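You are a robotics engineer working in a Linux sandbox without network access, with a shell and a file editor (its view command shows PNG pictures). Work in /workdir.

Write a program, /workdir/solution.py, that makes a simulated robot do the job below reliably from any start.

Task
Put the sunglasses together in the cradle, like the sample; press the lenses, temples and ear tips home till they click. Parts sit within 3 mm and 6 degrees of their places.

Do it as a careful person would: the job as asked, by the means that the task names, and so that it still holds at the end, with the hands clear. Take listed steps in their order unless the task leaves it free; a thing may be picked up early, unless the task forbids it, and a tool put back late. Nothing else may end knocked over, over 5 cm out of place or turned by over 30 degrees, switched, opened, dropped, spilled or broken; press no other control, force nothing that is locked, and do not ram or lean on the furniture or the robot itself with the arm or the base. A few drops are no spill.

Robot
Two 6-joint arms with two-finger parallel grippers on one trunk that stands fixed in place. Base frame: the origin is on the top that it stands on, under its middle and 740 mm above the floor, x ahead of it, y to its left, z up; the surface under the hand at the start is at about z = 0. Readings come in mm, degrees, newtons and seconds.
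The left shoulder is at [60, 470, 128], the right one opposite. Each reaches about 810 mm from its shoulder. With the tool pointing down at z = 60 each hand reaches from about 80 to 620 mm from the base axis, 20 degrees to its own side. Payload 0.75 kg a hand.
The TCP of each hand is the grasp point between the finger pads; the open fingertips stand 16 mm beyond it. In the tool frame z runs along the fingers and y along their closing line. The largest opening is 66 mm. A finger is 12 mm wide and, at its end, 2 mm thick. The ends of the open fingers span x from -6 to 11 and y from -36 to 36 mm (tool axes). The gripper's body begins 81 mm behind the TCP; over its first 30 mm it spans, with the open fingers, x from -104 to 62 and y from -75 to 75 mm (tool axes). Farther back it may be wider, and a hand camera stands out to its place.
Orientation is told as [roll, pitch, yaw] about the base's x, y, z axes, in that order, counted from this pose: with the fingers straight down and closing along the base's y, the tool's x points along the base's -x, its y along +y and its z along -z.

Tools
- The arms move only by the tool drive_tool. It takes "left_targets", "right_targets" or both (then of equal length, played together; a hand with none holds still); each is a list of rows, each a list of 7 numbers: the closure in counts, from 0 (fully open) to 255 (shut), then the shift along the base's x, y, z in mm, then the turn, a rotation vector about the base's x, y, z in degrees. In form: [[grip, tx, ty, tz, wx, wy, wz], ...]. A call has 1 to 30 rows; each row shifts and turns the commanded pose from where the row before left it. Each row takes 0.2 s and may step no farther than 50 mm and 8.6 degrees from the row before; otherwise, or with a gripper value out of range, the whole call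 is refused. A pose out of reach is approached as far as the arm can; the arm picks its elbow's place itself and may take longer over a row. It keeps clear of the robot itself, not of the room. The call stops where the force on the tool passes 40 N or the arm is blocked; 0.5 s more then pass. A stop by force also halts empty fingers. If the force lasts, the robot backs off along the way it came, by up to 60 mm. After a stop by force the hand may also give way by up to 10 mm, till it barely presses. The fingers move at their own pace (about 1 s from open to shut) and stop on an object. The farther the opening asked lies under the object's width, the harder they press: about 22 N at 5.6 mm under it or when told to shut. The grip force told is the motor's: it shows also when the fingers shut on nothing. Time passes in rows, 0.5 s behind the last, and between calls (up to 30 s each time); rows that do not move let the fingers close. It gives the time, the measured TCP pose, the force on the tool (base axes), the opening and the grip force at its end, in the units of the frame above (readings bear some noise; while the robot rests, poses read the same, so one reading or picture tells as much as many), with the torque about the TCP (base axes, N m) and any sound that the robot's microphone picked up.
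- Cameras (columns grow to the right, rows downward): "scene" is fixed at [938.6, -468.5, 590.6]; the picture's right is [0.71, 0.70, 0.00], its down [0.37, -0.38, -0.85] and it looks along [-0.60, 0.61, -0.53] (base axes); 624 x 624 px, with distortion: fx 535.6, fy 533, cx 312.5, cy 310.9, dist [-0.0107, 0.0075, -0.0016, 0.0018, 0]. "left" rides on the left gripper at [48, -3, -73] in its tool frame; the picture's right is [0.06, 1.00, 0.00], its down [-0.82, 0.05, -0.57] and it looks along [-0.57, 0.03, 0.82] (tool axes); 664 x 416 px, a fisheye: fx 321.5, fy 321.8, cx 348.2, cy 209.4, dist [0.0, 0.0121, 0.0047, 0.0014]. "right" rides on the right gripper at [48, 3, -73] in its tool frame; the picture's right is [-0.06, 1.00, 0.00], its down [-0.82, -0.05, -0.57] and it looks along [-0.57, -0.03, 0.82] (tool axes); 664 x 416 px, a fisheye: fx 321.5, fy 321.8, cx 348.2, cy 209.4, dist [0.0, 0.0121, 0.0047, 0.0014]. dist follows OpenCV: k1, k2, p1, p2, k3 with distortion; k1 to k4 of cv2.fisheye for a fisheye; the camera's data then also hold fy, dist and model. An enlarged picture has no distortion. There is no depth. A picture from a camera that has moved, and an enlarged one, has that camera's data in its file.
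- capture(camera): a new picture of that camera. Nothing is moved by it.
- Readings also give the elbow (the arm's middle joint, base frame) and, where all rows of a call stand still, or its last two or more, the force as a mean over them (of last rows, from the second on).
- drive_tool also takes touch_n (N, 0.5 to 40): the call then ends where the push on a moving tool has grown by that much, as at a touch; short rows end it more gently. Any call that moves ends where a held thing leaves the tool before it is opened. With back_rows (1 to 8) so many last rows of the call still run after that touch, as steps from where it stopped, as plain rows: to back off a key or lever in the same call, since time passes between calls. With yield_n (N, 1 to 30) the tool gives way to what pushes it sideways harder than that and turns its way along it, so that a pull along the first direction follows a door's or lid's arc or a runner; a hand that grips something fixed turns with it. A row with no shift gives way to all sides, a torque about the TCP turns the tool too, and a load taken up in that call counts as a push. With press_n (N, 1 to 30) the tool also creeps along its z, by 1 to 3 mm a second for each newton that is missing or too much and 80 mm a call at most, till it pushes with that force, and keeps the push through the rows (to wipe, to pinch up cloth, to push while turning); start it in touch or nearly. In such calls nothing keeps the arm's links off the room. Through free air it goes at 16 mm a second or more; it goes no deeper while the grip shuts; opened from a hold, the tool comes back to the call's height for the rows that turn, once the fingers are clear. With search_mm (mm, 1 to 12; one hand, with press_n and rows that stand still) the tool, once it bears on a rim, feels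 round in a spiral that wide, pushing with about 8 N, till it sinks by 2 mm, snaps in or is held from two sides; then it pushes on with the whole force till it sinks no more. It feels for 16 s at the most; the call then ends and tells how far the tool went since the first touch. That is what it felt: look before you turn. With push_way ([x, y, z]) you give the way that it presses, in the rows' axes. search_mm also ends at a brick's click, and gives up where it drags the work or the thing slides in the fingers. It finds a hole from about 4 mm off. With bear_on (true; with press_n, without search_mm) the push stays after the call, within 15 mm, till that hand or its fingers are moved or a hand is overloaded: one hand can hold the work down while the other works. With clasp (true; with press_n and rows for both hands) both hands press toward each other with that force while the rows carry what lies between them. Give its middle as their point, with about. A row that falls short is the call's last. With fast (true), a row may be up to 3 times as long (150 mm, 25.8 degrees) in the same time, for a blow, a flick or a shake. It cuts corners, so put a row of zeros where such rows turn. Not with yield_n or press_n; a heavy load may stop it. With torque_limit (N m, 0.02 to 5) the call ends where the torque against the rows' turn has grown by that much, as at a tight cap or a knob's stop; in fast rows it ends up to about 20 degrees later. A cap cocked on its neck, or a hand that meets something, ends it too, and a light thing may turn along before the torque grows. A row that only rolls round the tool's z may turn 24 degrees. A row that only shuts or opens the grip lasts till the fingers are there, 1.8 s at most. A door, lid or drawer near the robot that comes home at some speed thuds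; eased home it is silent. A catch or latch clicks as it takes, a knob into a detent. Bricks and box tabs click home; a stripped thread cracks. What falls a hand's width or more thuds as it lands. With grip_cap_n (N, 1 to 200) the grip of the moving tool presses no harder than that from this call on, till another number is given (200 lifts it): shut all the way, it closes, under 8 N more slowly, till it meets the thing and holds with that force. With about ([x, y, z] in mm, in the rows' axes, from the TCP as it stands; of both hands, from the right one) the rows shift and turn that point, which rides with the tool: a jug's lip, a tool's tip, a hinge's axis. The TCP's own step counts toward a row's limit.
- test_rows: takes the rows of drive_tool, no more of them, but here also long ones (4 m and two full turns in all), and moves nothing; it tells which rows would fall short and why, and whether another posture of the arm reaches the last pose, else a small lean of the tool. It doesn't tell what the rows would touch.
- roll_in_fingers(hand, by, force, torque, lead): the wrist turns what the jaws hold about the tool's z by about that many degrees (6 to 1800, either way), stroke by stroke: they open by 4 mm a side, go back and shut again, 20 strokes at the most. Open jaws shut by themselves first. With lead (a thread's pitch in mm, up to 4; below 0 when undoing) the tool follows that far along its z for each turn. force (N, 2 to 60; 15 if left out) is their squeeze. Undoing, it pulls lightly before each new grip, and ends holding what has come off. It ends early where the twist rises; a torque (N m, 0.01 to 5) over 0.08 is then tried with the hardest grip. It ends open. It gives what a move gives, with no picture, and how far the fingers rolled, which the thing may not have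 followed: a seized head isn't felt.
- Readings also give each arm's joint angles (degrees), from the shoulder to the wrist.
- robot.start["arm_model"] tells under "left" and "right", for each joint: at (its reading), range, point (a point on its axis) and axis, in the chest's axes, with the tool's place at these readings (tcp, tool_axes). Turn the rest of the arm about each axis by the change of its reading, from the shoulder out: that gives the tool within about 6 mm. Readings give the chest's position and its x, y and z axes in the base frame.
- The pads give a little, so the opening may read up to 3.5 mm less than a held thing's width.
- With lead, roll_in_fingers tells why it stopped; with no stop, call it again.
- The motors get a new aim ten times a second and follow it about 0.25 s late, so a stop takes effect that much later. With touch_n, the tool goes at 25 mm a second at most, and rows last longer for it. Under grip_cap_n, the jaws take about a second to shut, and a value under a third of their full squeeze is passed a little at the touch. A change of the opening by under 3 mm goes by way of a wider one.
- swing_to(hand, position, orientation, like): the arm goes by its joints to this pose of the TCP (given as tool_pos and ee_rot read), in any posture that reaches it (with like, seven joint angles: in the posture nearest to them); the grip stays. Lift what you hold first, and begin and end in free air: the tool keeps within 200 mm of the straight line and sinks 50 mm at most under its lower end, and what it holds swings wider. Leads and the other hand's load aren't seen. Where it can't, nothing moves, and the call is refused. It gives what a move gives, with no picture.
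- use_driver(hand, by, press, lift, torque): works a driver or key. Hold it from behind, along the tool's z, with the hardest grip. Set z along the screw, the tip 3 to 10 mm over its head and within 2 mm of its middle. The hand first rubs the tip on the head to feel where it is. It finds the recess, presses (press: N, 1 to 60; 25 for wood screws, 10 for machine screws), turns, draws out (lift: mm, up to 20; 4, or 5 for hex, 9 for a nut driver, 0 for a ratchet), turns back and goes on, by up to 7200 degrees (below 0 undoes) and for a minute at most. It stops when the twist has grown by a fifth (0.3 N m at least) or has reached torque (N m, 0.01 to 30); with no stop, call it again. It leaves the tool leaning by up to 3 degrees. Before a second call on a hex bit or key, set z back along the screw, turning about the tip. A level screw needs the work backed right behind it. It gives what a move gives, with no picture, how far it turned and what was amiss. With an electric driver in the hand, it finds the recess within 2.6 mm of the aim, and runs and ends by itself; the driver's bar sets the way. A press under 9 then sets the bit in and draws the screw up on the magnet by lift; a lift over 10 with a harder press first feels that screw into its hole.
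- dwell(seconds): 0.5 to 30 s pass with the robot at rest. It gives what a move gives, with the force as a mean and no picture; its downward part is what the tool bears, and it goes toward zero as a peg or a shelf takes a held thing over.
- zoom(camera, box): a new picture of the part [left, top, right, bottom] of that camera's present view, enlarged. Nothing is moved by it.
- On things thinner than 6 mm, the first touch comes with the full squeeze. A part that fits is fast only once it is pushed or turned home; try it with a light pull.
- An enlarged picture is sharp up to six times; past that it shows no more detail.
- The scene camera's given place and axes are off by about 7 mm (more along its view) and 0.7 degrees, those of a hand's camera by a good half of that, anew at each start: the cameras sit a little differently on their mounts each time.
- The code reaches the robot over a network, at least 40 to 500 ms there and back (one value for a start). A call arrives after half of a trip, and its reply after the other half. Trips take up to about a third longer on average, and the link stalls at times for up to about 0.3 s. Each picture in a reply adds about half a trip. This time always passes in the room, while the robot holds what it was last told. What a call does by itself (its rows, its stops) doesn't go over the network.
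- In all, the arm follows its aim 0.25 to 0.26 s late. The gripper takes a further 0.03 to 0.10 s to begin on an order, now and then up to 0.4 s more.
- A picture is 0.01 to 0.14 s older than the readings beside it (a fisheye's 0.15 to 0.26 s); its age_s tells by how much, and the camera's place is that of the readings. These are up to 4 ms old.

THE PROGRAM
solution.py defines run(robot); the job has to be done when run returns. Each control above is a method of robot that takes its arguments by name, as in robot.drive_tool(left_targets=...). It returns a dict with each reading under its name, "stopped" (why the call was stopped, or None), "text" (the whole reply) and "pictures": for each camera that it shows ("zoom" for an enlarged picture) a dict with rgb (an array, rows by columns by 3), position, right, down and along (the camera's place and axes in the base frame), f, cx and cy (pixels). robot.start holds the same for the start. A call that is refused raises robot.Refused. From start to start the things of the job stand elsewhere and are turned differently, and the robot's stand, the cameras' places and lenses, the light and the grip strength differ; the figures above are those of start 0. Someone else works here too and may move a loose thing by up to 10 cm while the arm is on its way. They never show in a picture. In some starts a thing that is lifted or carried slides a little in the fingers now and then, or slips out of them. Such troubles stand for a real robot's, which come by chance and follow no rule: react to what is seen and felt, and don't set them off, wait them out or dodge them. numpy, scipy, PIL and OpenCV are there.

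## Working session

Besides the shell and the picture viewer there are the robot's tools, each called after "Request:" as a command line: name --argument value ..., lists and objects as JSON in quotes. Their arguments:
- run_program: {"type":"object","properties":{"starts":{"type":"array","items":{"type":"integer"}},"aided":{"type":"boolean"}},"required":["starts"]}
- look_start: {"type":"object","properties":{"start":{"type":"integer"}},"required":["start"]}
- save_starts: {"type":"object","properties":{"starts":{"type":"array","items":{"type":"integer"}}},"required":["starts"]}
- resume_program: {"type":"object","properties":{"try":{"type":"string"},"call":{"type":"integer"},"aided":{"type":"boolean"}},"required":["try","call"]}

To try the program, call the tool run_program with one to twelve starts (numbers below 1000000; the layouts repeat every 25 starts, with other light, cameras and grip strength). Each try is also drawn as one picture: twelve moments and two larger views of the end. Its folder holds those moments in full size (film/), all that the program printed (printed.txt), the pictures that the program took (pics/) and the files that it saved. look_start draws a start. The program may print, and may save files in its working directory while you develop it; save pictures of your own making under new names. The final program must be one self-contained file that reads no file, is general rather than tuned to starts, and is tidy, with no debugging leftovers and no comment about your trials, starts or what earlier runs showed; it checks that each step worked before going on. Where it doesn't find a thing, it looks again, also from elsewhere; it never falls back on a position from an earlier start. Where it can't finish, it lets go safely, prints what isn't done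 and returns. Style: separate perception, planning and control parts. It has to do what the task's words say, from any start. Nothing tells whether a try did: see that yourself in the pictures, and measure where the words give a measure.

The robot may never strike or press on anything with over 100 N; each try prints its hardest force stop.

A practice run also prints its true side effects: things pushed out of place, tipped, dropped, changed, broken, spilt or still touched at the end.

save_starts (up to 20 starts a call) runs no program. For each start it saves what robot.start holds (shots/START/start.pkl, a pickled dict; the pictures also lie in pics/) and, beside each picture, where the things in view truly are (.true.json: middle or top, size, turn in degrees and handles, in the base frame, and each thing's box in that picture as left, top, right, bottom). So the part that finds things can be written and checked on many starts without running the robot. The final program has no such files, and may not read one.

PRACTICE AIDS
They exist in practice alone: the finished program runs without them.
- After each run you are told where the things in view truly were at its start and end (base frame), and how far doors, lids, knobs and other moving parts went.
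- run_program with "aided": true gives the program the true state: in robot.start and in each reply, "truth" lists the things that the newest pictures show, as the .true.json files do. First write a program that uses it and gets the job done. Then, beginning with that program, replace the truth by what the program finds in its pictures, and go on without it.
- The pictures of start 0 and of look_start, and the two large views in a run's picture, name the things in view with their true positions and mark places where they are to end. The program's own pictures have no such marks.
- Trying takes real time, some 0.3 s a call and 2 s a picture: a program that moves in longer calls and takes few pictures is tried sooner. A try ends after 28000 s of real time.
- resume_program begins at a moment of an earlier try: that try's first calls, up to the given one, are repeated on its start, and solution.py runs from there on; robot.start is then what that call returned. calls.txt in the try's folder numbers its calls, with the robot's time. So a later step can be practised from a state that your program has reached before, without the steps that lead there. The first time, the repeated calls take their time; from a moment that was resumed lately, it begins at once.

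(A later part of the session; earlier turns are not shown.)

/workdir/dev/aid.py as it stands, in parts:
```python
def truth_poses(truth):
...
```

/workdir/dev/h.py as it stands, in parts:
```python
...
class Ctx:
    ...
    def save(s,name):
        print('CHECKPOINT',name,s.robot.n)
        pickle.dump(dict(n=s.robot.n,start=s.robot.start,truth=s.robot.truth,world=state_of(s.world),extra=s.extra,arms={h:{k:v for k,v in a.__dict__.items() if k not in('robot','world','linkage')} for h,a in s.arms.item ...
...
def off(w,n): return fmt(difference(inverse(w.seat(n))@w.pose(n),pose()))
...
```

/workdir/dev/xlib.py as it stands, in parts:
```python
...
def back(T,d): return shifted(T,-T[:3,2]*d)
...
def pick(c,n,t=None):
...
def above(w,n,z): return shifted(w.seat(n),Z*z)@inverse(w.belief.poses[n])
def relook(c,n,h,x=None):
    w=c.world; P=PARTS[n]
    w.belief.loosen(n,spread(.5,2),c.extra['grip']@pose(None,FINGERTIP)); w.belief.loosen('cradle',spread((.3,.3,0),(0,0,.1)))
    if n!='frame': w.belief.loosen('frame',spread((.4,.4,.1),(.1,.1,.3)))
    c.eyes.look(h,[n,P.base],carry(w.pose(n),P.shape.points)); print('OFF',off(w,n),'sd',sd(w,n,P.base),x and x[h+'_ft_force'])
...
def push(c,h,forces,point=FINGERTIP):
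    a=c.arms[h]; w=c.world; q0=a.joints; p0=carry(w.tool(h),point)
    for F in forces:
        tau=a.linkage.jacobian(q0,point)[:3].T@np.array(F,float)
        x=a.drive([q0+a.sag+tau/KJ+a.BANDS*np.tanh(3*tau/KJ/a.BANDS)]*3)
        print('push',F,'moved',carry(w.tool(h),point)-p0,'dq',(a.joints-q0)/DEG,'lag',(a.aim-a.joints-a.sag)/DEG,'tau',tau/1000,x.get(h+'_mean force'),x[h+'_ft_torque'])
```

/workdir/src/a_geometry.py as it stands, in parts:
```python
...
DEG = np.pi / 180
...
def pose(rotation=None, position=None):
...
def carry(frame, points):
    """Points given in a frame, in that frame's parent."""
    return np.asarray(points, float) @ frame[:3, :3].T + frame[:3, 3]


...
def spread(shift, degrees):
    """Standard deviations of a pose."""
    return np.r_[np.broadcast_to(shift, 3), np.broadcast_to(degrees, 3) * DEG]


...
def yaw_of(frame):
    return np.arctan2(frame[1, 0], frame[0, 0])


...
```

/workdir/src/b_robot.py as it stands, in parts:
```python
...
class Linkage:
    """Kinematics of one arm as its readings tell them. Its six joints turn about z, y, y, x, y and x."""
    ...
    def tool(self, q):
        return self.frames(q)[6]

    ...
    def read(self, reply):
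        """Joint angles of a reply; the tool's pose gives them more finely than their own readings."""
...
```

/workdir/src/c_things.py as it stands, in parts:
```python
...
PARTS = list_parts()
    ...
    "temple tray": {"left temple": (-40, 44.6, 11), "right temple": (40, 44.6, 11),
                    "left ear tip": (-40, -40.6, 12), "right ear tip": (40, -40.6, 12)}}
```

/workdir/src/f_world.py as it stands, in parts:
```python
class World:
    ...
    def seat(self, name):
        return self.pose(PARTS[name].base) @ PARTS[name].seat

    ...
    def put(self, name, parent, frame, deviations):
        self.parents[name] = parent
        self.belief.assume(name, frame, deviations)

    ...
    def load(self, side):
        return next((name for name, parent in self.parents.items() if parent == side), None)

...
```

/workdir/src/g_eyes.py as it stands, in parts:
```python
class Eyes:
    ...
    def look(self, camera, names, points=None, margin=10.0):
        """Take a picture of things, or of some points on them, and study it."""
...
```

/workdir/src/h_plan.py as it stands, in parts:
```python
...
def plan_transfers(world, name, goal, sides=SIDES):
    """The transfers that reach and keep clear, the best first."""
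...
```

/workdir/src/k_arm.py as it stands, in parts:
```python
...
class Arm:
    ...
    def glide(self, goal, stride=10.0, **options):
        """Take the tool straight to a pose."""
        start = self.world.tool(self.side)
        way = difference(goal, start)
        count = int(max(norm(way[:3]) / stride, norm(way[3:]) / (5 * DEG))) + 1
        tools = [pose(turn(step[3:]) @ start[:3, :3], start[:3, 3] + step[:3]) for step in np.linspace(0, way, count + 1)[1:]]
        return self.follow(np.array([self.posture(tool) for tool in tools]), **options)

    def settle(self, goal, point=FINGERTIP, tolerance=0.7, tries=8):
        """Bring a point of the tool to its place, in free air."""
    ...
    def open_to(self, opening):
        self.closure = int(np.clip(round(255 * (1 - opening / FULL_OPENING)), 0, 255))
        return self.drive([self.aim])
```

```bash
cd /workdir; cat dev/build.sh dev/h.py dev/aid.py dev/xlib.py dev/x1.py dev/x2.py dev/lib2.py dev/mont.py; cat /tmp/p1.py /tmp/p2.py
```

```text
#!/bin/bash
cd /workdir; cat src/*.py dev/aid.py dev/h.py "$@" > solution.py; python3 -c "import ast;ast.parse(open('/workdir/solution.py').read())"
# ---- dev harness
import pickle,os,time,traceback
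np.set_printoptions(suppress=True,precision=2,linewidth=200)
class Proxy:
    def __init__(s,robot,n=0): s.r=robot; s.n=n; s.log=[]; s.start=robot.start; s.Refused=robot.Refused; s.truth={}; s.pics=[]; s.upd(robot.start)
    def upd(s,r):
        for t in r.get('truth') or []:
            if 'size' in t: s.truth[t['name']]=t
    def __getattr__(s,k):
        f=getattr(s.r,k)
        def call(**a):
            r=f(**a); s.n+=1; s.upd(r); s.last=r
            s.log.append((s.n,k,a,{x:v for x,v in r.items() if x not in('pictures','text')}))
            for p in r.get('pictures',{}).values(): s.pics.append((s.n,a.get('camera'),{x:v for x,v in p.items() if x!='rgb'}))
            ex=[l for l in r['text'].split('\n') if l and not l.startswith(('t:','left_','right_','chest','left joints','right joints'))]
            if (ex or r.get('stopped')) and k not in('zoom','capture'): print(f'  [{s.n}] EXTRA',ex,r.get('stopped'))
            return r
        return call
def state_of(w): return dict(poses=w.belief.poses,slots=w.belief.slots,cov=w.belief.covariance.copy(),parents=dict(w.parents),joints=dict(w.joints),openings=dict(w.openings))
def set_state(w,s):
    w.belief.poses,w.belief.slots,w.belief.covariance,w.parents,w.joints,w.openings=dict(s['poses']),dict(s['slots']),s['cov'].copy(),dict(s['parents']),dict(s['joints']),dict(s['openings'])
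STUDIES=[]
_study=Eyes.study; _fit=Eyes._fit
def study(s,camera,picture,names):
    s.im=bgr(picture); s.txt=[]
    st=state_of(s.world); st['cov']=st['cov'].astype(np.float64); st['poses']=dict(st['poses'])
    STUDIES.append(dict(n=s.robot.n,camera=camera,names=names,state=st))
    r=_study(s,camera,picture,names)
    cv2.putText(s.im,f'{s.robot.n} {camera}',(4,s.im.shape[0]-6),0,.7,(0,255,255),2); cv2.imwrite(f'ov_{s.robot.n:04d}.jpg',s.im)
    print(f'  [{s.robot.n}] look {camera}:','; '.join(s.txt)); return r
def fit_(s,camera,picture,name):
    r=_fit(s,camera,picture,name)
    if r is None: s.txt.append(f'{name} hidden'); return r
    f=s.last_fit; draw(s.im,picture,f.outline,nudged(f.guess,f.twist))
    s.txt.append(f'{name} {f.support:.2f}{"" if r else "!"} n{len(f.outline.points)} {f.twist[:3].round(2)} {(f.twist[3:]/DEG).round(1)}'); return r
Eyes.study=study; Eyes._fit=fit_
class Ctx:
    def __init__(s,robot,ck=None):
        if ck:
            d=pickle.load(open(ck,'rb')); s.robot=Proxy(robot,d['n']); s.robot.start=d['start']; s.robot.truth=d['truth']
        else: s.robot=Proxy(robot)
        s.world=World(s.robot.start); s.eyes=Eyes(s.robot,s.world); s.arms={h:Arm(s.robot,s.world,h) for h in SIDES}; s.extra={}
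        if ck:
            set_state(s.world,d['world']); s.extra=d['extra']
            for h,a in s.arms.items(): a.__dict__.update(d['arms'][h])
    def save(s,name):
        print('CHECKPOINT',name,s.robot.n)
        pickle.dump(dict(n=s.robot.n,start=s.robot.start,truth=s.robot.truth,world=state_of(s.world),extra=s.extra,arms={h:{k:v for k,v in a.__dict__.items() if k not in('robot','world','linkage')} for h,a in s.arms.items()}),open(f'ck_{s.robot.n}.pkl','wb'))
    def end(s): pickle.dump(dict(log=s.robot.log,pics=s.robot.pics,studies=STUDIES,start=s.robot.start),open('log.pkl','wb'))
def run(robot):
    c=Ctx(robot,CK)
    try: main(c)
    except Exception: print(traceback.format_exc())
    finally: c.end()
def polar_pose(L,heading,r,z,pitch):
    h=heading*DEG*(1 if L.side=='right' else -1)
    return pose(turn(Z*h)@turn(Y*pitch*DEG)@TOOL_DOWN,[L.shoulder[0]+r*np.cos(h),L.shoulder[1]+r*np.sin(h),z])
def fmt(d): return f'{d[:3].round(2)} {(d[3:]/DEG).round(1)}'
def off(w,n): return fmt(difference(inverse(w.seat(n))@w.pose(n),pose()))
def sd(w,a,b=None):
    e=w.estimate(a) if b is None else w.estimate(b).inverse()@w.estimate(a)
    return fmt(np.sqrt(np.diag(w.belief.doubt(e))))
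def truth_poses(truth):
    out={}; T={t['name']:t for t in truth if 'size' in t}
    F=lambda t,z:flat_pose(*t['centre'][:2],z,t['yaw']*DEG)
    if 'frame cradle' in T: out['cradle']=F(T['frame cradle'],14)
    if 'mounted sample' in T: out['sample']=F(T['mounted sample'],30)
    if 'sunglasses frame' in T: t=T['sunglasses frame']; out['frame']=F(t,t['centre'][2]-6.5)@pose(None,[0,-1.2,0])
    if 'left tinted lens' in T: out['lens tray']=F(T['left tinted lens'],0)@pose(None,[-44,44.3,0])
    if 'left temple' in T: out['temple tray']=F(T['left temple'],0)@pose(None,[39.3,-44.6,0])
    return out
def put_truth(world,truth):
    for n,F in truth_poses(truth).items():
        if n in world.parents: continue
        world.put(n,None,F,spread(2,(8,8,2)) if n=='frame' else spread((2,2,.1),(.05,.05,1)))
        for k,p in TRAY_PLACES.get(n,{}).items(): world.put(k,n,pose(None,p),spread((.4,.4,.1),(.2,.2,.5)))
def draw(im,pic,o,M,reach=4,mag=3):
    if len(o.points)==0: return im
    U,n,_=o.seen(pic,M); d,ok=find_edges(pic,U,n,o.colours,np.full(len(U),float(reach)))
    for u,t,k in zip(U.clip(-1e4,1e4),(U+n*d[:,None]*mag).clip(-1e4,1e4),ok):
        if k: cv2.line(im,tuple((u*8).astype(int)),tuple((t*8).astype(int)),(0,255,255),1,cv2.LINE_AA,3)
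        cv2.circle(im,tuple((u*8).astype(int)),8,(255,255,0) if k else (255,0,255),-1,cv2.LINE_AA,3)
    return im
def bgr(pic): return np.ascontiguousarray(pic.rgb[:,:,::-1].astype(np.uint8))
def prepare(c):
    w,e,A,r=c.world,c.eyes,c.arms,c.robot
    for h,a in A.items():
        a.aim=a.linkage.solve(pose(TOOL_DOWN,w.tool(h)[:3,3]+Z*25)); a.anchor()
    put_truth(w,r.truth.values())
    for h,a in A.items():
        a.travel(w.solve(h,polar_pose(a.linkage,50,270,290,10)))
        r.capture(camera=h); put_truth(w,r.truth.values())
        park(c,h)
        for o in (20,50):
            a.open_to(o); e.look(h,[h],tips(w,h),22)
    c.save('ready')
def park(c,h): c.arms[h].travel(c.world.solve(h,polar_pose(c.arms[h].linkage,10,270,290,10)))
def tips(w,h): return carry(w.tool(h),fingers(w.openings[h]).points[:16][[0,1,2,3,8,9,10,11]])
def back(T,d): return shifted(T,-T[:3,2]*d)
def inhand(w,n,t): print('in hand',fmt(difference(inverse(w.belief.poses[n])@pose(None,FINGERTIP),t.grip.tool@pose(None,FINGERTIP))))
def pick(c,n,t=None):
    w,e,A,r=c.world,c.eyes,c.arms,c.robot
    t=t or next(plan_transfers(w,n,w.seat(n))); h=t.side; a=A[h]; P=PARTS[n]; print('PICK',n,h,t.grip.tool.round(2).tolist())
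    a.open_to(t.grip.width+16)
    a.travel(w.solve(h,back(w.seat(n)@t.grip.tool,t.retreat+20))); e.look(h,[P.base],margin=25)
    a.travel(w.solve(h,back(w.pose(n)@t.grip.tool,t.retreat))); e.look(h,[n],margin=25); print(sd(w,n,h))
    a.glide(back(w.pose(n)@t.grip.tool,t.retreat-10))
    a.glide(back(w.pose(n)@t.grip.tool,20)); e.look(h,[n]); print(sd(w,n,h))
    a.settle(w.pose(n)@t.grip.tool,tolerance=np.array([1.5,1.5,.8])); e.look(h,[n])
    x=a.open_to(0); print('width',x[h+'_gripper_width'],x[h+'_finger_force'])
    w.belief.loosen(n,spread(1,2),t.grip.tool@pose(None,FINGERTIP)); w.attach(n,h)
    e.look(h,[n]); inhand(w,n,t)
    a.glide(shifted(w.tool(h),Z*(P.depth+25)),5); w.belief.loosen(n,spread(1,3),t.grip.tool@pose(None,FINGERTIP))
    e.look(h,[n]); inhand(w,n,t)
    a.travel(w.solve(h,above(w,n,P.depth+20))); w.belief.loosen(n,spread(1,3),t.grip.tool@pose(None,FINGERTIP))
    e.look(h,[n,P.base],carry(w.pose(n),P.shape.points),25); inhand(w,n,t)
    c.extra['grip']=t.grip.tool; c.extra['width']=t.grip.width; c.extra['retreat']=t.retreat
    c.save('holding '+n); return t
def above(w,n,z): return shifted(w.seat(n),Z*z)@inverse(w.belief.poses[n])
def relook(c,n,h,x=None):
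    w=c.world; P=PARTS[n]
    w.belief.loosen(n,spread(.5,2),c.extra['grip']@pose(None,FINGERTIP)); w.belief.loosen('cradle',spread((.3,.3,0),(0,0,.1)))
    if n!='frame': w.belief.loosen('frame',spread((.4,.4,.1),(.1,.1,.3)))
    c.eyes.look(h,[n,P.base],carry(w.pose(n),P.shape.points)); print('OFF',off(w,n),'sd',sd(w,n,P.base),x and x[h+'_ft_force'])
KJ=np.array([43,265,227,20,37,10.4])*1000
def push(c,h,forces,point=FINGERTIP):
    a=c.arms[h]; w=c.world; q0=a.joints; p0=carry(w.tool(h),point)
    for F in forces:
        tau=a.linkage.jacobian(q0,point)[:3].T@np.array(F,float)
        x=a.drive([q0+a.sag+tau/KJ+a.BANDS*np.tanh(3*tau/KJ/a.BANDS)]*3)
        print('push',F,'moved',carry(w.tool(h),point)-p0,'dq',(a.joints-q0)/DEG,'lag',(a.aim-a.joints-a.sag)/DEG,'tau',tau/1000,x.get(h+'_mean force'),x[h+'_ft_torque'])
CK=None
def main(c):
    w,e,A,r=c.world,c.eyes,c.arms,c.robot
    prepare(c)
    for n in ('frame','left lens'):
        t=pick(c,n); h=t.side; a=A[h]; P=PARTS[n]
        a.settle(above(w,n,P.depth+3),w.belief.poses[n][:3,3],np.array([.7,.7,2])); relook(c,n,h)
        for i in range(2):
            x=a.glide(above(w,n,-i),2); relook(c,n,h,x)
        a.open_to(t.grip.width+10); w.attach(n,P.base); w.belief.loosen(n,spread(1,2))
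        a.glide(back(w.tool(h),70)); e.look(h,[n,P.base]); print(off(w,n))
        c.save(n+' done')
CK='/workdir/runs/014_start19/ck_160.pkl'
def main(c):
    w,e,A,r=c.world,c.eyes,c.arms,c.robot; h='left'; a=A[h]; n='left temple'
    def finish(n):
        P=PARTS[n]; nose=w.belief.poses[n][:3,3]
        x=a.glide(above(w,n,3),2); print(off(w,n))
        x=a.glide(above(w,n,1),2); print(off(w,n))
        push(c,h,[(0,0,-f) for f in (2,4,6,9,12,-2,-4,-6,0)],nose); relook(c,n,h); print({k:v for k,v in r.log[-3][3].items() if 'left' not in k and 'right' not in k and k!='truth'})
        a.open_to(c.extra['width']+16); w.put(n,P.base,P.seat,spread(.4,1))
        a.glide(back(w.tool(h),c.extra['retreat'])); e.look(h,[n,P.base],carry(w.pose(n),P.shape.points),20); print(off(w,n))
    finish(n)
    for n in ('right temple','left ear tip'):
        t=next(t for t in plan_transfers(w,n,w.seat(n)) if t.grip.tool[2,0]<-.4)
        pick(c,n,t); h=t.side; a=A[h]; P=PARTS[n]
        e.look('scene',[n],carry(w.pose(n),[[0,0,4]]),35)
        e.look(h,[n],carry(w.pose(n),[[0,0,4]]),12)
        a.settle(above(w,n,P.depth+3),w.belief.poses[n][:3,3],np.array([.5,.5,2])); relook(c,n,h)
        c.save('over')
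        finish(n)
    c.save('end')
import sys,pickle,json,glob,time,os
for f in sorted(glob.glob('/workdir/src/*.py')): exec(compile(open(f).read(),f,'exec'))
exec(open('/workdir/dev/aid.py').read())
np.set_printoptions(suppress=True,precision=2,linewidth=200)
def sheet(ims,cols,sz,f='/tmp/m.jpg'):
    ims=[cv2.resize(i,(sz,int(sz*ims[0].shape[0]/ims[0].shape[1])),interpolation=cv2.INTER_AREA) for i in ims]
    while len(ims)%cols: ims.append(ims[0]*0)
    cv2.imwrite(f,np.vstack([np.hstack(ims[i:i+cols]) for i in range(0,len(ims),cols)]))
def moves(run,h,T0=None):
    L=pickle.load(open(f'/workdir/runs/{run}/log.pkl','rb')); K=Linkage(L['start'],h); T=T0; out=[]
    for n,k,a,r in L['log']:
        if k=='swing_to' and a['hand']==h: T=pose(Rotation.from_euler('xyz',a['orientation'],degrees=True).as_matrix()@TOOL_DOWN,a['position'])
        if k=='drive_tool' and h+'_targets' in a and T is not None:
            for row in a[h+'_targets']: T=pose(turn(np.array(row[4:])*DEG)@T[:3,:3],T[:3,3]+row[1:4])
        if h+'_tool_pos' in r and T is not None:
            q=K.read(r); out.append((n,k,a,K.solve(T,q),q,r,T))
    return K,out
def set_state(w,s):
    w.belief.poses,w.belief.slots,w.belief.covariance,w.parents,w.joints,w.openings=dict(s['poses']),{k:v for k,v in s['slots'].items() if k in s['poses']},s['cov'].copy(),dict(s['parents']),dict(s['joints']),dict(s['openings'])
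def fmt(d): return f'{d[:3].round(2)} {(d[3:]/DEG).round(2)}'
def load_run(run):
    d=glob.glob(f'/workdir/runs/{run}*')[0]; L=pickle.load(open(d+'/log.pkl','rb')); L['dir']=d
    files={}
    for f in sorted(glob.glob(d+'/pics/*.json')):
        j=json.load(open(f)); files.setdefault((tuple(j['position']),j['f'],j['cx'],j.get('age_s')),f[:-5]+'.png')
    L['P']={n:(files.get((tuple(p['position']),p['f'],p['cx'],p.get('age_s'))),p) for n,c,p in L['pics']}
    return L
def pic_of(L,n):
    f,p=L['P'][n]; return Picture(dict(p,rgb=cv2.imread(f)[:,:,::-1]))
#!/usr/bin/env python3
import sys,cv2,numpy as np
# mont.py out cols size files...
out=sys.argv[1]; cols=int(sys.argv[2]); sz=int(sys.argv[3]); ims=[]
for f in sys.argv[4:]:
    i=cv2.imread(f)
    if i is None: continue
    s=sz/i.shape[1]; i=cv2.resize(i,None,fx=s,fy=s,interpolation=cv2.INTER_AREA if s<1 else cv2.INTER_CUBIC)
    cv2.putText(i,f.split('/')[-1][:-4],(3,14),0,0.5,(0,255,255),1)
    ims.append(i)
rows=[]
for r in range(0,len(ims),cols):
    sub=ims[r:r+cols]; h=max(i.shape[0] for i in sub)
    row=np.zeros((h,sz*cols,3),np.uint8)
    for k,i in enumerate(sub): row[:i.shape[0],k*sz:k*sz+min(sz,i.shape[1])]=i[:,:sz]
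    rows.append(row)
cv2.imwrite(out,np.vstack(rows))
exec(open('/workdir/dev/lib2.py').read())
for s in range(25):
    st=pickle.load(open(f'/workdir/shots/{s}/start.pkl','rb')); w=World(st); put_truth(w,pickle.load(open(f'/workdir/shots/{s}/truth.pkl','rb'))); t0=time.time()
    c=w.pose('cradle') if 'cradle' in w.parents else None
    if c is None: print(s,'no cradle'); continue
    print(f'{s:2d} {c[0,3]:4.0f} {c[1,3]:4.0f} {yaw_of(c)/DEG:4.0f}','S' if 'sample' in w.parents else '-',end=' |')
    for n,p in PARTS.items():
        if n not in w.parents: print('   missing    ',end='|')
        else:
            o=next(plan_transfers(w,n,w.seat(n)),None)
            if o is None: print('   ------     ',end='|')
            else: print(f' {o.side[0]} w{o.grip.width:2.0f} {np.arcsin(-o.grip.tool[2,0])/DEG:3.0f} {o.cost:3.1f}',end='|')
        w.put(n,p.base,p.seat,spread(1,1))
    print(f'{time.time()-t0:.1f}')
exec(open('/workdir/dev/lib2.py').read())
for s in range(25):
    st=pickle.load(open(f'/workdir/shots/{s}/start.pkl','rb')); w=World(st); put_truth(w,pickle.load(open(f'/workdir/shots/{s}/truth.pkl','rb')))
    for n,p in PARTS.items():
        if next(plan_transfers(w,n,w.seat(n)),None) is None:
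            print(s,n,'pick',w.pose(n)[:2,3].round(),'seat',w.seat(n)[:2,3].round(),[ [round(norm((F[:3,3]-w.linkages[h].shoulder)[:2])) for F in(w.pose(n),w.seat(n))] for h in SIDES])
            k=0
            for h in SIDES:
                R=Room(w,h,[n],False)
                for g in sorted(p.grips,key=lambda g:g.cost):
                    Q=[w.solve(h,F@g.tool) for F in(w.pose(n),w.seat(n))]
                    if any(q is None for q in Q) or 'lens' in n or k>3: continue
                    k+=1
                    print('     ',h,g.width,round(np.arcsin(-g.tool[2,0])/DEG),[(q/DEG).round().astype(int).tolist() for q in Q],[np.round(R.gaps(q,g.width+4)).tolist() for q in Q])
        w.put(n,p.base,p.seat,spread(1,1))
print(w.linkages['left'].limits/DEG)
```

View /workdir/start0/pics/000_scene.png

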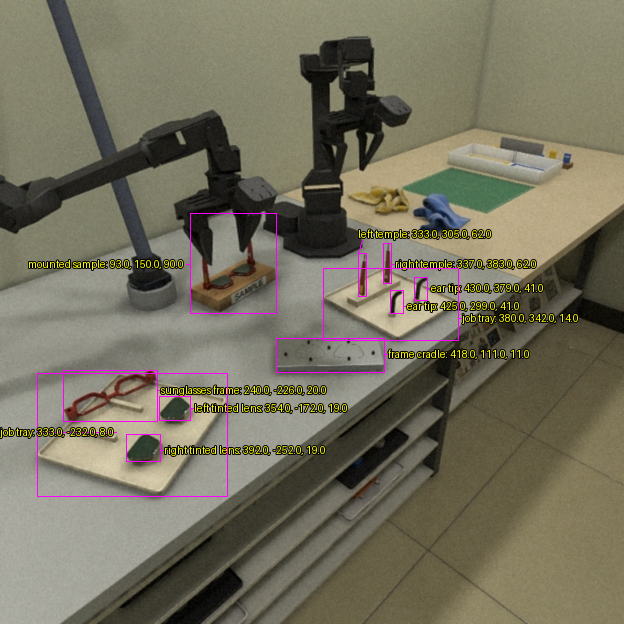

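```bash
cd /workdir; python3 /tmp/p1.py; cat runs/015_start19/printed.txt | cut -c1-220; ls runs/015_start19
```

```text
 0  418  111 -135 S | r w17  15 0.6|   ------     | r w37  24 1.6| l w 6  -0 0.2| l w 6  -0 0.2| l w10  15 0.2| l w10  15 0.2|0.3
 1  177    9  -57 - | r w17  15 0.4| r w37  -0 0.2| r w37 -16 0.7| l w 6  -0 0.1|   ------     | l w10  -0 0.1| l w10  15 0.2|0.2
 2  188  -43   81 - | r w17  -0 0.1| r w37  -0 0.1| r w37  -0 0.1| l w 6  30 1.3| l w 6  -0 0.1| l w10  15 0.5| l w10  -0 0.1|0.2
 3  212   35  -88 S | l w17  -0 0.3| r w37   8 0.4| r w37  -0 0.1| l w 6  -0 0.1| l w 6  -0 0.2| l w10  -0 0.1| l w10  15 0.2|0.2
 4  301   16   24 S | r w17  -0 0.2| r w37  -0 0.2| r w37   8 0.4| l w 6  -0 0.1| l w 6  -0 0.2| l w10  15 0.2| l w10  15 0.2|0.2
 5  427  -57 -170 S | r w17  -0 0.2| r w37  -8 0.5| r w37  -0 0.2|   ------     | l w 6 -30 0.7| l w10  45 1.1| l w10  30 0.5|0.1
 6  191   71   76 S | l w17  -0 0.1| l w37  -0 0.2| l w37 -24 1.5| r w 6  -0 0.1| r w13  30 1.6| r w10  -0 0.2| r w10  30 0.5|0.2
 7  436   48  -60 S | l w17  -0 0.3|   ------     |   ------     | l w 6  -0 0.2| l w13  30 1.7| l w10  -0 0.2| l w10  30 0.5|0.1
 8  466  -26  -73 S | r w17 -15 0.6| r w37 -24 1.9| r w37  -8 0.9| l w 6 -30 1.1|   ------     | l w10  30 0.5|   ------     |0.2
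 9  238   32   97 S | l w17  -0 0.1| l w37  -0 0.2| l w37 -24 1.7| r w 6  -0 0.1| r w 6 -30 1.2| r w10  -0 0.1| r w10  30 0.4|0.2
10  377  142 -177 S |   ------     |   ------     |   ------     | l w 6  -0 0.2| l w 6  -0 0.1| l w10  15 0.2| l w10  -0 0.1|0.1
11  454  -22  146 S |   ------     |   ------     |   ------     |   ------     | l w 6  15 0.6| r w10  60 3.3| l w10  15 0.4|0.2
12  339    7 -168 S | r w17  -0 0.2| r w37  -8 0.5| r w37  -0 0.2| l w 6  15 0.3| l w 6  15 0.3| l w10  15 0.4| l w10  15 0.2|0.2
13  438 -104   19 S | r w17 -15 0.3| r w37  -0 0.1| r w37   8 0.3| l w 6  30 0.8| l w 6  45 1.5| l w10  45 1.1| l w10  45 1.1|0.2
14  301  -90   29 S | r w17  -0 0.1| r w37  -0 0.1| r w37  -0 0.1| l w 6  15 0.5| l w 6  15 0.4| l w10  30 0.5| l w10  30 0.5|0.2
15  289  -26  -13 S | r w17  -0 0.2| r w37  -0 0.1| r w37  -0 0.2| l w 6  -0 0.1| l w 6  15 0.5| l w10  -0 0.2| l w10  15 0.4|0.2
16  424   19   -2 S | r w17 -15 0.6| r w37  -8 1.0| r w37 -24 2.1| l w 6  -0 0.2| l w 6  30 1.1| l w10  15 0.2| l w10  30 0.6|0.2
17  168  -24   77 S | l w17  -0 0.1| l w37  -0 0.3| l w37  -0 0.2| r w 6  -0 0.1|   ------     | r w10  -0 0.1| r w10 -15 0.3|0.2
18  175   41  -35 - | r w17  -0 0.2| r w37  -0 0.3| r w37  -0 0.2| l w 6  -0 0.2| l w 6  -0 0.1| l w10  -0 0.1| l w10  -0 0.2|0.2
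19  277  -45 -163 S | r w17  -0 0.2| r w37  -0 0.2| r w37  -0 0.1| l w 6  15 0.3| l w 6  15 0.3| l w10  15 0.4| l w10  15 0.3|0.2
20  167  -23  146 - | r w17  -0 0.1| r w37  -0 0.1|   ------     | l w 6  15 0.4| l w 6  -0 0.2| l w10  15 0.3| l w10  -0 0.1|0.2
21  456  -56   17 S | r w17  -0 0.2| r w37  -0 0.3| r w37  16 0.9| l w 6  30 0.7| l w 6 -30 1.7| l w10  30 0.6| l w10  45 1.1|0.1
22  174  -44  154 - |   ------     | r w37  -0 0.1|   ------     | l w 6  15 0.5| l w 6  15 0.3| l w10  15 0.4| l w10  -0 0.2|0.2
23  159  -26  -55 - | l w17  15 0.4| l w37  -8 0.2|   ------     | r w 6  -0 0.2|   ------     | r w10  -0 0.2| r w10 -15 0.2|0.2
24  162  -37  163 - | r w17  -0 0.2| r w37  -0 0.1|   ------     | l w 6  15 0.3|   ------     | l w10  15 0.3| l w10  -0 0.2|0.2
[ 0.03 -1.79  1.29] [-0.8  0.2  0.1]
  [162] EXTRA ['heard: snap'] None
[-0.07 -1.21  0.86] [-0.4  0.1 -0.1]
push (0, 0, -2) moved [-0.26  1.2  -0.6 ] dq [ 0.04 -0.03  0.13 -0.01  0.13  0.02] lag [-0.04  0.77  0.4   0.26  0.09  0.  ] tau [0.   1.16 0.69 0.05 0.1  0.  ] [-0.44, 0.28, 5.51] [-0.15, 0.05, 0.09]
push (0, 0, -4) moved [-0.64  2.21 -0.58] dq [ 0.02 -0.01  0.04  0.12  0.51  0.02] lag [-0.02  1.08  0.73  0.27 -0.14  0.03] tau [0.   2.31 1.37 0.09 0.21 0.  ] [-1.09, 0.92, 7.43] [-0.18, 0.01, 0.12]
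push (0, 0, -6) moved [-0.58  2.12 -0.59] dq [ 0.01 -0.07  0.17  0.15  0.35  0.01] lag [-0.01  1.39  0.78  0.37  0.19  0.06] tau [0.   3.47 2.06 0.14 0.31 0.  ] [3.4, -6.19, 11.38] [-0.05, 0.15, 0.11]
push (0, 0, -9) moved [-0.49  2.22 -0.65] dq [-0.08 -0.22  0.46  0.43  0.02  0.  ] lag [0.08 1.91 0.75 0.29 0.75 0.11] tau [0.   5.2  3.09 0.21 0.46 0.01] [1.94, -3.73, 13.26] [-0.26, -0.04, 0.07]
push (0, 0, -12) moved [-0.41  2.32 -0.71] dq [-0.2  -0.22  0.45  0.8   0.03 -0.1 ] lag [0.2  2.29 1.02 0.12 0.98 0.25] tau [0.   6.93 4.11 0.28 0.62 0.01] [-0.25, -0.21, 14.31] [-0.32, -0.02, 0.06]
push (0, 0, 2) moved [-0.19 -0.6   1.74] dq [-0.16 -0.2   0.04  0.33 -0.09 -0.26] lag [ 0.16 -0.55 -0.57 -0.58 -0.13  0.24] tau [ 0.   -1.16 -0.69 -0.05 -0.1  -0.  ] [-0.13, 1.91, -1.53] [0.18, -0.07, -0.02]
push (0, 0, 4) moved [-0.09 -1.4   4.31] dq [-0.17 -0.22 -0.41  0.28  0.33 -0.28] lag [ 0.17 -0.84 -0.36 -0.67 -0.71  0.23] tau [ 0.   -2.31 -1.37 -0.09 -0.21 -0.  ] [-1.82, 4.43, -2.72] [0.04, -0.17, -0.04]
push (0, 0, 6) moved [ 0.27 -2.56  4.9 ] dq [-0.11 -0.22 -0.46  0.01  0.11 -0.18] lag [ 0.11 -1.1  -0.49 -0.53 -0.65  0.1 ] tau [ 0.   -3.47 -2.06 -0.14 -0.31 -0.  ] [-0.34, 2.32, -2.28] [0.08, -0.04, -0.02]
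push (0, 0, 0) moved [-0.34  0.79  0.61] dq [-0.04 -0.24  0.31  0.13 -0.09 -0.19] lag [ 0.04  0.24 -0.31 -0.13  0.09  0.19] tau [0. 0. 0. 0. 0. 0.] [3.12, -4.42, 1.16] [0.1, 0.03, 0.01]
  [173] look left: left temple 0.92 n205 [ 0.08 -0.42  0.  ] [-0.5 -0.1 -0.3]; frame 0.84 n62 [-0.1  -0.66  0.12] [ 0.   0.1 -0. ]
OFF [ 0.11 -2.1   1.17] [-0.9 -0.  -0.3] sd [0.27 0.69 0.37] [0.7 0.3 0.8] None
{'stopped': None, 't': 177.5, 'chest position': [0.1, 0.1, 128.0], 'chest axes': [[1.0, 0.0, 0.0], [0.0, 1.0, 0.0], [0.0, 0.0, 1.0]]}
  [177] look left: left temple 0.68 n148 [-0.05 -0.44  0.09] [ 0.3 -0.   0.4]; frame 0.73 n108 [-0.08 -0.65  0.22] [-0. -0. -0.]
[-0.03 -0.12 -0.01] [ 0.1 -0.1  0.2]
Traceback (most recent call last):
  File "solution.py", line 1179, in run
    try: main(c)
         ~~~~^^^
  File "solution.py", line 1249, in main
    t=next(t for t in plan_transfers(w,n,w.seat(n)) if t.grip.tool[2,0]<-.4)
StopIteration

calls.txt
film
film.png
log.pkl
ov_0173.jpg
ov_0177.jpg
pics
printed.txt
solution.py
```

```bash
cd /workdir; cat > /tmp/t1.py <<'E'
exec(open('/workdir/dev/lib2.py').read())
for s in range(25):
    T=pickle.load(open(f'/workdir/shots/{s}/truth.pkl','rb'))
    st=pickle.load(open(f'/workdir/shots/{s}/start.pkl','rb'))
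    P=truth_poses(T)
    print(s,' '.join(f"{n}({F[0,3]:.0f},{F[1,3]:.0f},{F[2,3]:.0f},{yaw_of(F)/DEG:.0f})" for n,F in P.items()), Linkage(st,'left').shoulder)
print([t['name'] for t in T])
names=set()
for s in range(25):
    names|={t['name'] for t in pickle.load(open(f'/workdir/shots/{s}/truth.pkl','rb'))}
print(names)
E
python3 /tmp/t1.py
```

```text
0 cradle(418,111,14,-135) sample(93,150,30,97) frame(239,-226,14,-94) lens tray(333,-231,0,116) temple tray(380,342,0,87) [ 60. 470. 128.]
1 cradle(177,9,14,-57) frame(-46,-280,10,-14) lens tray(36,-283,0,88) temple tray(62,272,0,65) [ 60. 470. 128.]
2 cradle(188,-43,14,81) frame(-38,-262,14,-157) lens tray(44,-267,0,86) temple tray(150,224,0,91) [ 60. 470. 128.]
3 cradle(212,35,14,-88) sample(56,162,30,102) frame(398,-5,0,111) lens tray(287,-231,0,104) temple tray(293,327,0,73) [ 60. 470. 128.]
4 cradle(301,16,14,24) sample(111,-45,30,85) frame(159,-282,8,-26) lens tray(301,-280,0,93) temple tray(432,282,0,86) [ 60. 470. 128.]
5 cradle(427,-57,14,-170) sample(63,-175,30,117) frame(225,-402,12,69) lens tray(318,-309,0,102) temple tray(376,212,0,80) [ 60. 470. 128.]
6 cradle(191,71,14,76) sample(395,-73,30,-105) frame(212,250,10,-168) lens tray(134,309,0,-90) temple tray(108,-256,0,-75) [ 60. 470. 128.]
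7 cradle(436,48,14,-60) sample(131,-144,30,101) frame(265,-3,0,85) lens tray(371,-325,0,78) temple tray(418,302,0,99) [ 60. 470. 128.]
8 cradle(466,-26,14,-73) sample(61,-186,30,52) frame(402,-335,8,91) lens tray(282,-354,0,91) temple tray(357,240,0,118) [ 60. 470. 128.]
9 cradle(238,32,14,97) sample(401,-38,30,-72) frame(7,205,6,90) lens tray(131,306,0,-91) temple tray(80,-276,0,-103) [ 60. 470. 128.]
10 cradle(377,142,14,-177) sample(112,154,30,93) frame(229,-300,12,-39) lens tray(316,-244,0,98) temple tray(306,334,0,91) [ 60. 470. 128.]
11 cradle(454,-22,14,146) sample(158,61,30,124) frame(362,-313,12,-73) lens tray(400,-390,0,104) temple tray(406,219,0,73) [ 60. 470. 128.]
12 cradle(339,7,14,-168) sample(-4,-173,30,91) frame(134,-325,6,-35) lens tray(301,-327,0,113) temple tray(297,242,0,77) [ 60. 470. 128.]
13 cradle(438,-104,14,19) sample(149,100,30,84) frame(243,-323,0,63) lens tray(386,-320,0,83) temple tray(416,285,0,92) [ 60. 470. 128.]
14 cradle(301,-90,14,29) sample(79,-184,30,110) frame(327,-455,10,95) lens tray(332,-355,0,95) temple tray(356,208,0,111) [ 60. 470. 128.]
15 cradle(289,-26,14,-13) sample(112,37,30,88) frame(303,-229,12,-124) lens tray(321,-283,0,55) temple tray(374,281,0,53) [ 60. 470. 128.]
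16 cradle(424,19,14,-2) sample(115,-198,30,127) frame(292,-439,12,-137) lens tray(362,-357,0,86) temple tray(322,244,0,99) [ 60. 470. 128.]
17 cradle(168,-24,14,77) sample(394,-99,30,-71) frame(187,254,10,-7) lens tray(114,260,0,-85) temple tray(74,-301,0,-91) [ 60. 470. 128.]
18 cradle(175,41,14,-35) frame(174,-123,6,160) lens tray(74,-212,0,66) temple tray(139,273,0,97) [ 60. 470. 128.]
19 cradle(277,-45,14,-163) sample(117,160,30,116) frame(444,-30,0,112) lens tray(266,-259,0,96) temple tray(395,265,0,83) [ 60. 470. 128.]
20 cradle(167,-23,14,146) frame(237,-331,6,112) lens tray(80,-275,0,108) temple tray(102,260,0,87) [ 60. 470. 128.]
21 cradle(456,-56,14,17) sample(179,112,30,111) frame(240,-300,14,-136) lens tray(331,-263,0,82) temple tray(399,232,0,75) [ 60. 470. 128.]
22 cradle(174,-44,14,154) frame(-94,-148,6,126) lens tray(61,-282,0,97) temple tray(119,244,0,109) [ 60. 470. 128.]
23 cradle(159,-26,14,-55) frame(-37,141,0,-8) lens tray(85,280,0,-88) temple tray(62,-297,0,-96) [ 60. 470. 128.]
24 cradle(162,-37,14,163) frame(-30,-209,8,-99) lens tray(89,-275,0,87) temple tray(152,266,0,95) [ 60. 470. 128.]
['frame cradle', 'sunglasses frame', 'left tinted lens', 'right tinted lens', 'left temple', 'right temple', 'ear tip', 'ear tip', 'job tray', 'job tray']
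{'ear tip', 'job tray', 'mounted sample', 'left temple', 'sunglasses frame', 'frame cradle', 'left tinted lens', 'right temple', 'right tinted lens'}
```

```bash
cd /workdir; cat > dev/x2.py <<'E'
CK='/workdir/runs/014_start19/ck_160.pkl'
def main(c):
    w,e,A,r=c.world,c.eyes,c.arms,c.robot; h='left'; a=A[h]; n='left temple'
    def finish(n):
        P=PARTS[n]; nose=w.belief.poses[n][:3,3]
        if 'ear' in n:
            x=a.glide(above(w,n,12),2); relook(c,n,h,x)
        x=a.glide(above(w,n,3),2); print(off(w,n))
        x=a.glide(above(w,n,1),2); print(off(w,n))
        push(c,h,[(0,0,-f) for f in (3,7,0)],nose); relook(c,n,h)
        a.open_to(c.extra['width']+16); w.put(n,P.base,P.seat,spread(.4,1))
        a.glide(back(w.tool(h),c.extra['retreat'])); e.look(h,[n,P.base],carry(w.pose(n),P.shape.points),20); print(off(w,n))
        c.save('done')
    finish(n)
    for n in ('right temple','left ear tip','right ear tip'):
        t=next(t for t in plan_transfers(w,n,w.seat(n)))
        pick(c,n,t); h=t.side; a=A[h]; P=PARTS[n]
        e.look('scene',[n],carry(w.pose(n),[[0,0,4]]),35)
        e.look(h,[n],carry(w.pose(n),[[0,0,4]]),12)
        a.settle(above(w,n,P.depth+3),w.belief.poses[n][:3,3],np.array([.5,.5,2])); relook(c,n,h)
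        c.save('over')
        finish(n)
E
dev/build.sh dev/xlib.py dev/x2.py
```

```text
(no output)
```

Request:
resume_program --try "014_start19" --call 160 --aided true

```text
start 19: the program ran to its end; ended at 325 s after 157 calls; force stops 0; side effects: none; picture: runs/016_start19/film.png
truly, at the start (base frame, mm): frame cradle middle [277.0, -45.0, 11.0], turned -163.0 degrees; sunglasses frame middle [443.0, -30.0, 7.0], turned 112.0 degrees; left tinted lens middle [305.0, -211.0, 19.0], turned 96.0 degrees; right tinted lens middle [315.0, -299.0, 19.0], turned 96.0 degrees; left temple middle [346.0, 231.0, 62.0], turned 83.0 degrees; right temple middle [355.0, 309.0, 62.0], turned 83.0 degrees; ear tip middle [438.0, 220.0, 41.0], turned 83.0 degrees; ear tip middle [447.0, 299.0, 41.0], turned 83.0 degrees; job tray middle [395.0, 265.0, 14.0], turned 83.0 degrees; job tray middle [266.0, -260.0, 8.0], turned 96.0 degrees; mounted sample middle [117.0, 160.0, 90.0], turned 116.0 degrees
truly, at the end (base frame, mm): frame cradle middle [277.0, -45.0, 11.0], turned -163.0 degrees; sunglasses frame middle [277.0, -45.0, 21.0], turned -162.0 degrees; left tinted lens middle [310.0, -35.0, 19.0], turned -162.0 degrees; right tinted lens middle [315.0, -299.0, 19.0], turned 96.0 degrees; left temple middle [345.0, -35.0, 71.0], turned -162.0 degrees; right temple middle [195.0, -3.0, 14.0], turned -164.0 degrees; ear tip middle [341.0, -29.0, 134.0], turned -163.0 degrees; ear tip middle [192.0, -162.0, 11.0], turned 100.0 degrees; job tray middle [266.0, -260.0, 8.0], turned 96.0 degrees; mounted sample middle [117.0, 160.0, 90.0], turned 116.0 degrees; job tray middle [394.0, 265.0, 14.0], turned 83.0 degrees
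]
  [294] look left: right ear tip 0.97 n77 [-0.02 -0.48  0.74] [ 0.5 -0.   0.6]
   settle [ 0.47 -1.72  3.91] [-0.25  0.57  0.43  0.12 -0.06  0.35] [ 0.04 -1.24 -0.57 -0.27 -0.17  0.15]
      step [ 2.79 -3.76  9.3 ]
   settle [ 0.01 -0.93 -0.18] [-0.1   0.73 -0.72  0.11  0.25  0.31] [ 0.04 -1.   -1.   -0.27  0.11  0.09]
      step [ 0.21  0.89 -0.91]
   settle [ 0.01 -0.76 -0.39] [-0.05  0.45 -0.27  0.1  -0.1   0.33] [ 0.04 -1.   -0.76 -0.27  0.05  0.09]
      step [ 0.8  -0.32 -0.63]
   settle [-0.09 -0.65 -0.37] [ 0.02  0.57 -0.36  0.08 -0.08  0.37] [ 0.04 -1.   -0.76 -0.27  0.02  0.13]
      step [-0.25 -0.14  0.08]
   settle [-0.11 -0.57 -0.47] [ 0.01  0.58 -0.38  0.05 -0.05  0.35] [ 0.04 -0.99 -0.76 -0.27  0.02  0.13]
      step [-0.04 -0.08 -0.11]
   settle [-0.12 -0.54 -0.48] [ 0.    0.57 -0.35  0.05 -0.07  0.34] [ 0.04 -0.99 -0.76 -0.27 -0.    0.13]
      step [-0.85 -0.36 -0.04]
   settle [-0.21  0.45 -0.08] [-0.08  0.48 -0.26  0.08 -0.03  0.2 ] [ 0.04 -1.13 -0.51 -0.27 -0.14  0.13]
  [303] look left: right ear tip 1.00 n100 [-0.03  0.1  -0.18] [-0.2  0.1 -0.3]; right temple 0.00! n53 [0. 0. 0.] [0. 0. 0.]
OFF [-0.03  0.6  20.1 ] [-1.5  0.1 -0.2] sd [1.99 2.27 0.67] [1.1 1.  1.2] None
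CHECKPOINT over 303
  [306] look left: right ear tip 1.00 n99 [-0.02  0.1  -0.19] [-0.1  0.  -0.1]; right temple 0.00! n37 [0. 0. 0.] [0. 0. 0.]
OFF [ 1.16 -1.03  6.58] [-0.9 -0.3  0.1] sd [1.84 2.17 0.69] [1.1 1.1 1.2] [4.2, -12.3, 0.8]
[ 0.96 -0.48 -1.89] [-0.5 -0.1 -0.2]
[ 1.08 -0.61 -2.19] [-0.5 -0.2 -0.1]
push (0, 0, -3) moved [-1.04  2.95 -5.71] dq [ 0.02  0.09  0.81 -0.1  -0.09  0.03] lag [-0.02  0.82 -0.14  0.29  0.38 -0.01] tau [0.   1.69 1.05 0.03 0.15 0.  ] [0.44, -1.09, 2.45] [0.05, 0.07, 0.0]
push (0, 0, -7) moved [ -0.51   6.05 -12.55] dq [ 0.03  0.68  0.92  0.24  0.42 -0.04] lag [-0.03  0.74  0.12  0.06  0.18  0.09] tau [0.   3.95 2.45 0.06 0.35 0.  ] [0.16, -0.1, 2.2] [-0.08, 0.03, -0.03]
push (0, 0, 0) moved [ -1.39   2.33 -11.02] dq [ 0.03  0.7   0.71 -0.26 -0.2   0.01] lag [-0.03 -0.7  -0.71  0.26  0.2  -0.01] tau [0. 0. 0. 0. 0. 0.] [0.28, -1.45, -1.93] [0.1, -0.04, 0.01]
  [313] look left: right ear tip 1.00 n97 [ 0.01  0.04 -0.03] [ 0. -0.  0.]; right temple 0.00! n55 [0. 0. 0.] [0. 0. 0.]
OFF [  1.74  -3.08 -12.87] [-1.6 -0.5 -0. ] sd [1.63 2.02 0.71] [1.1 1.1 1.3] None
  [317] look left: right ear tip 0.15! n143 [ 2.77 -5.23 -0.17] [ 1.8  1.8 -0.5]; right temple 0.00! n62 [-0. -0.  0.] [-0. -0. -0.]
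[0. 0. 0.] [0. 0. 0.]
CHECKPOINT done 317
```

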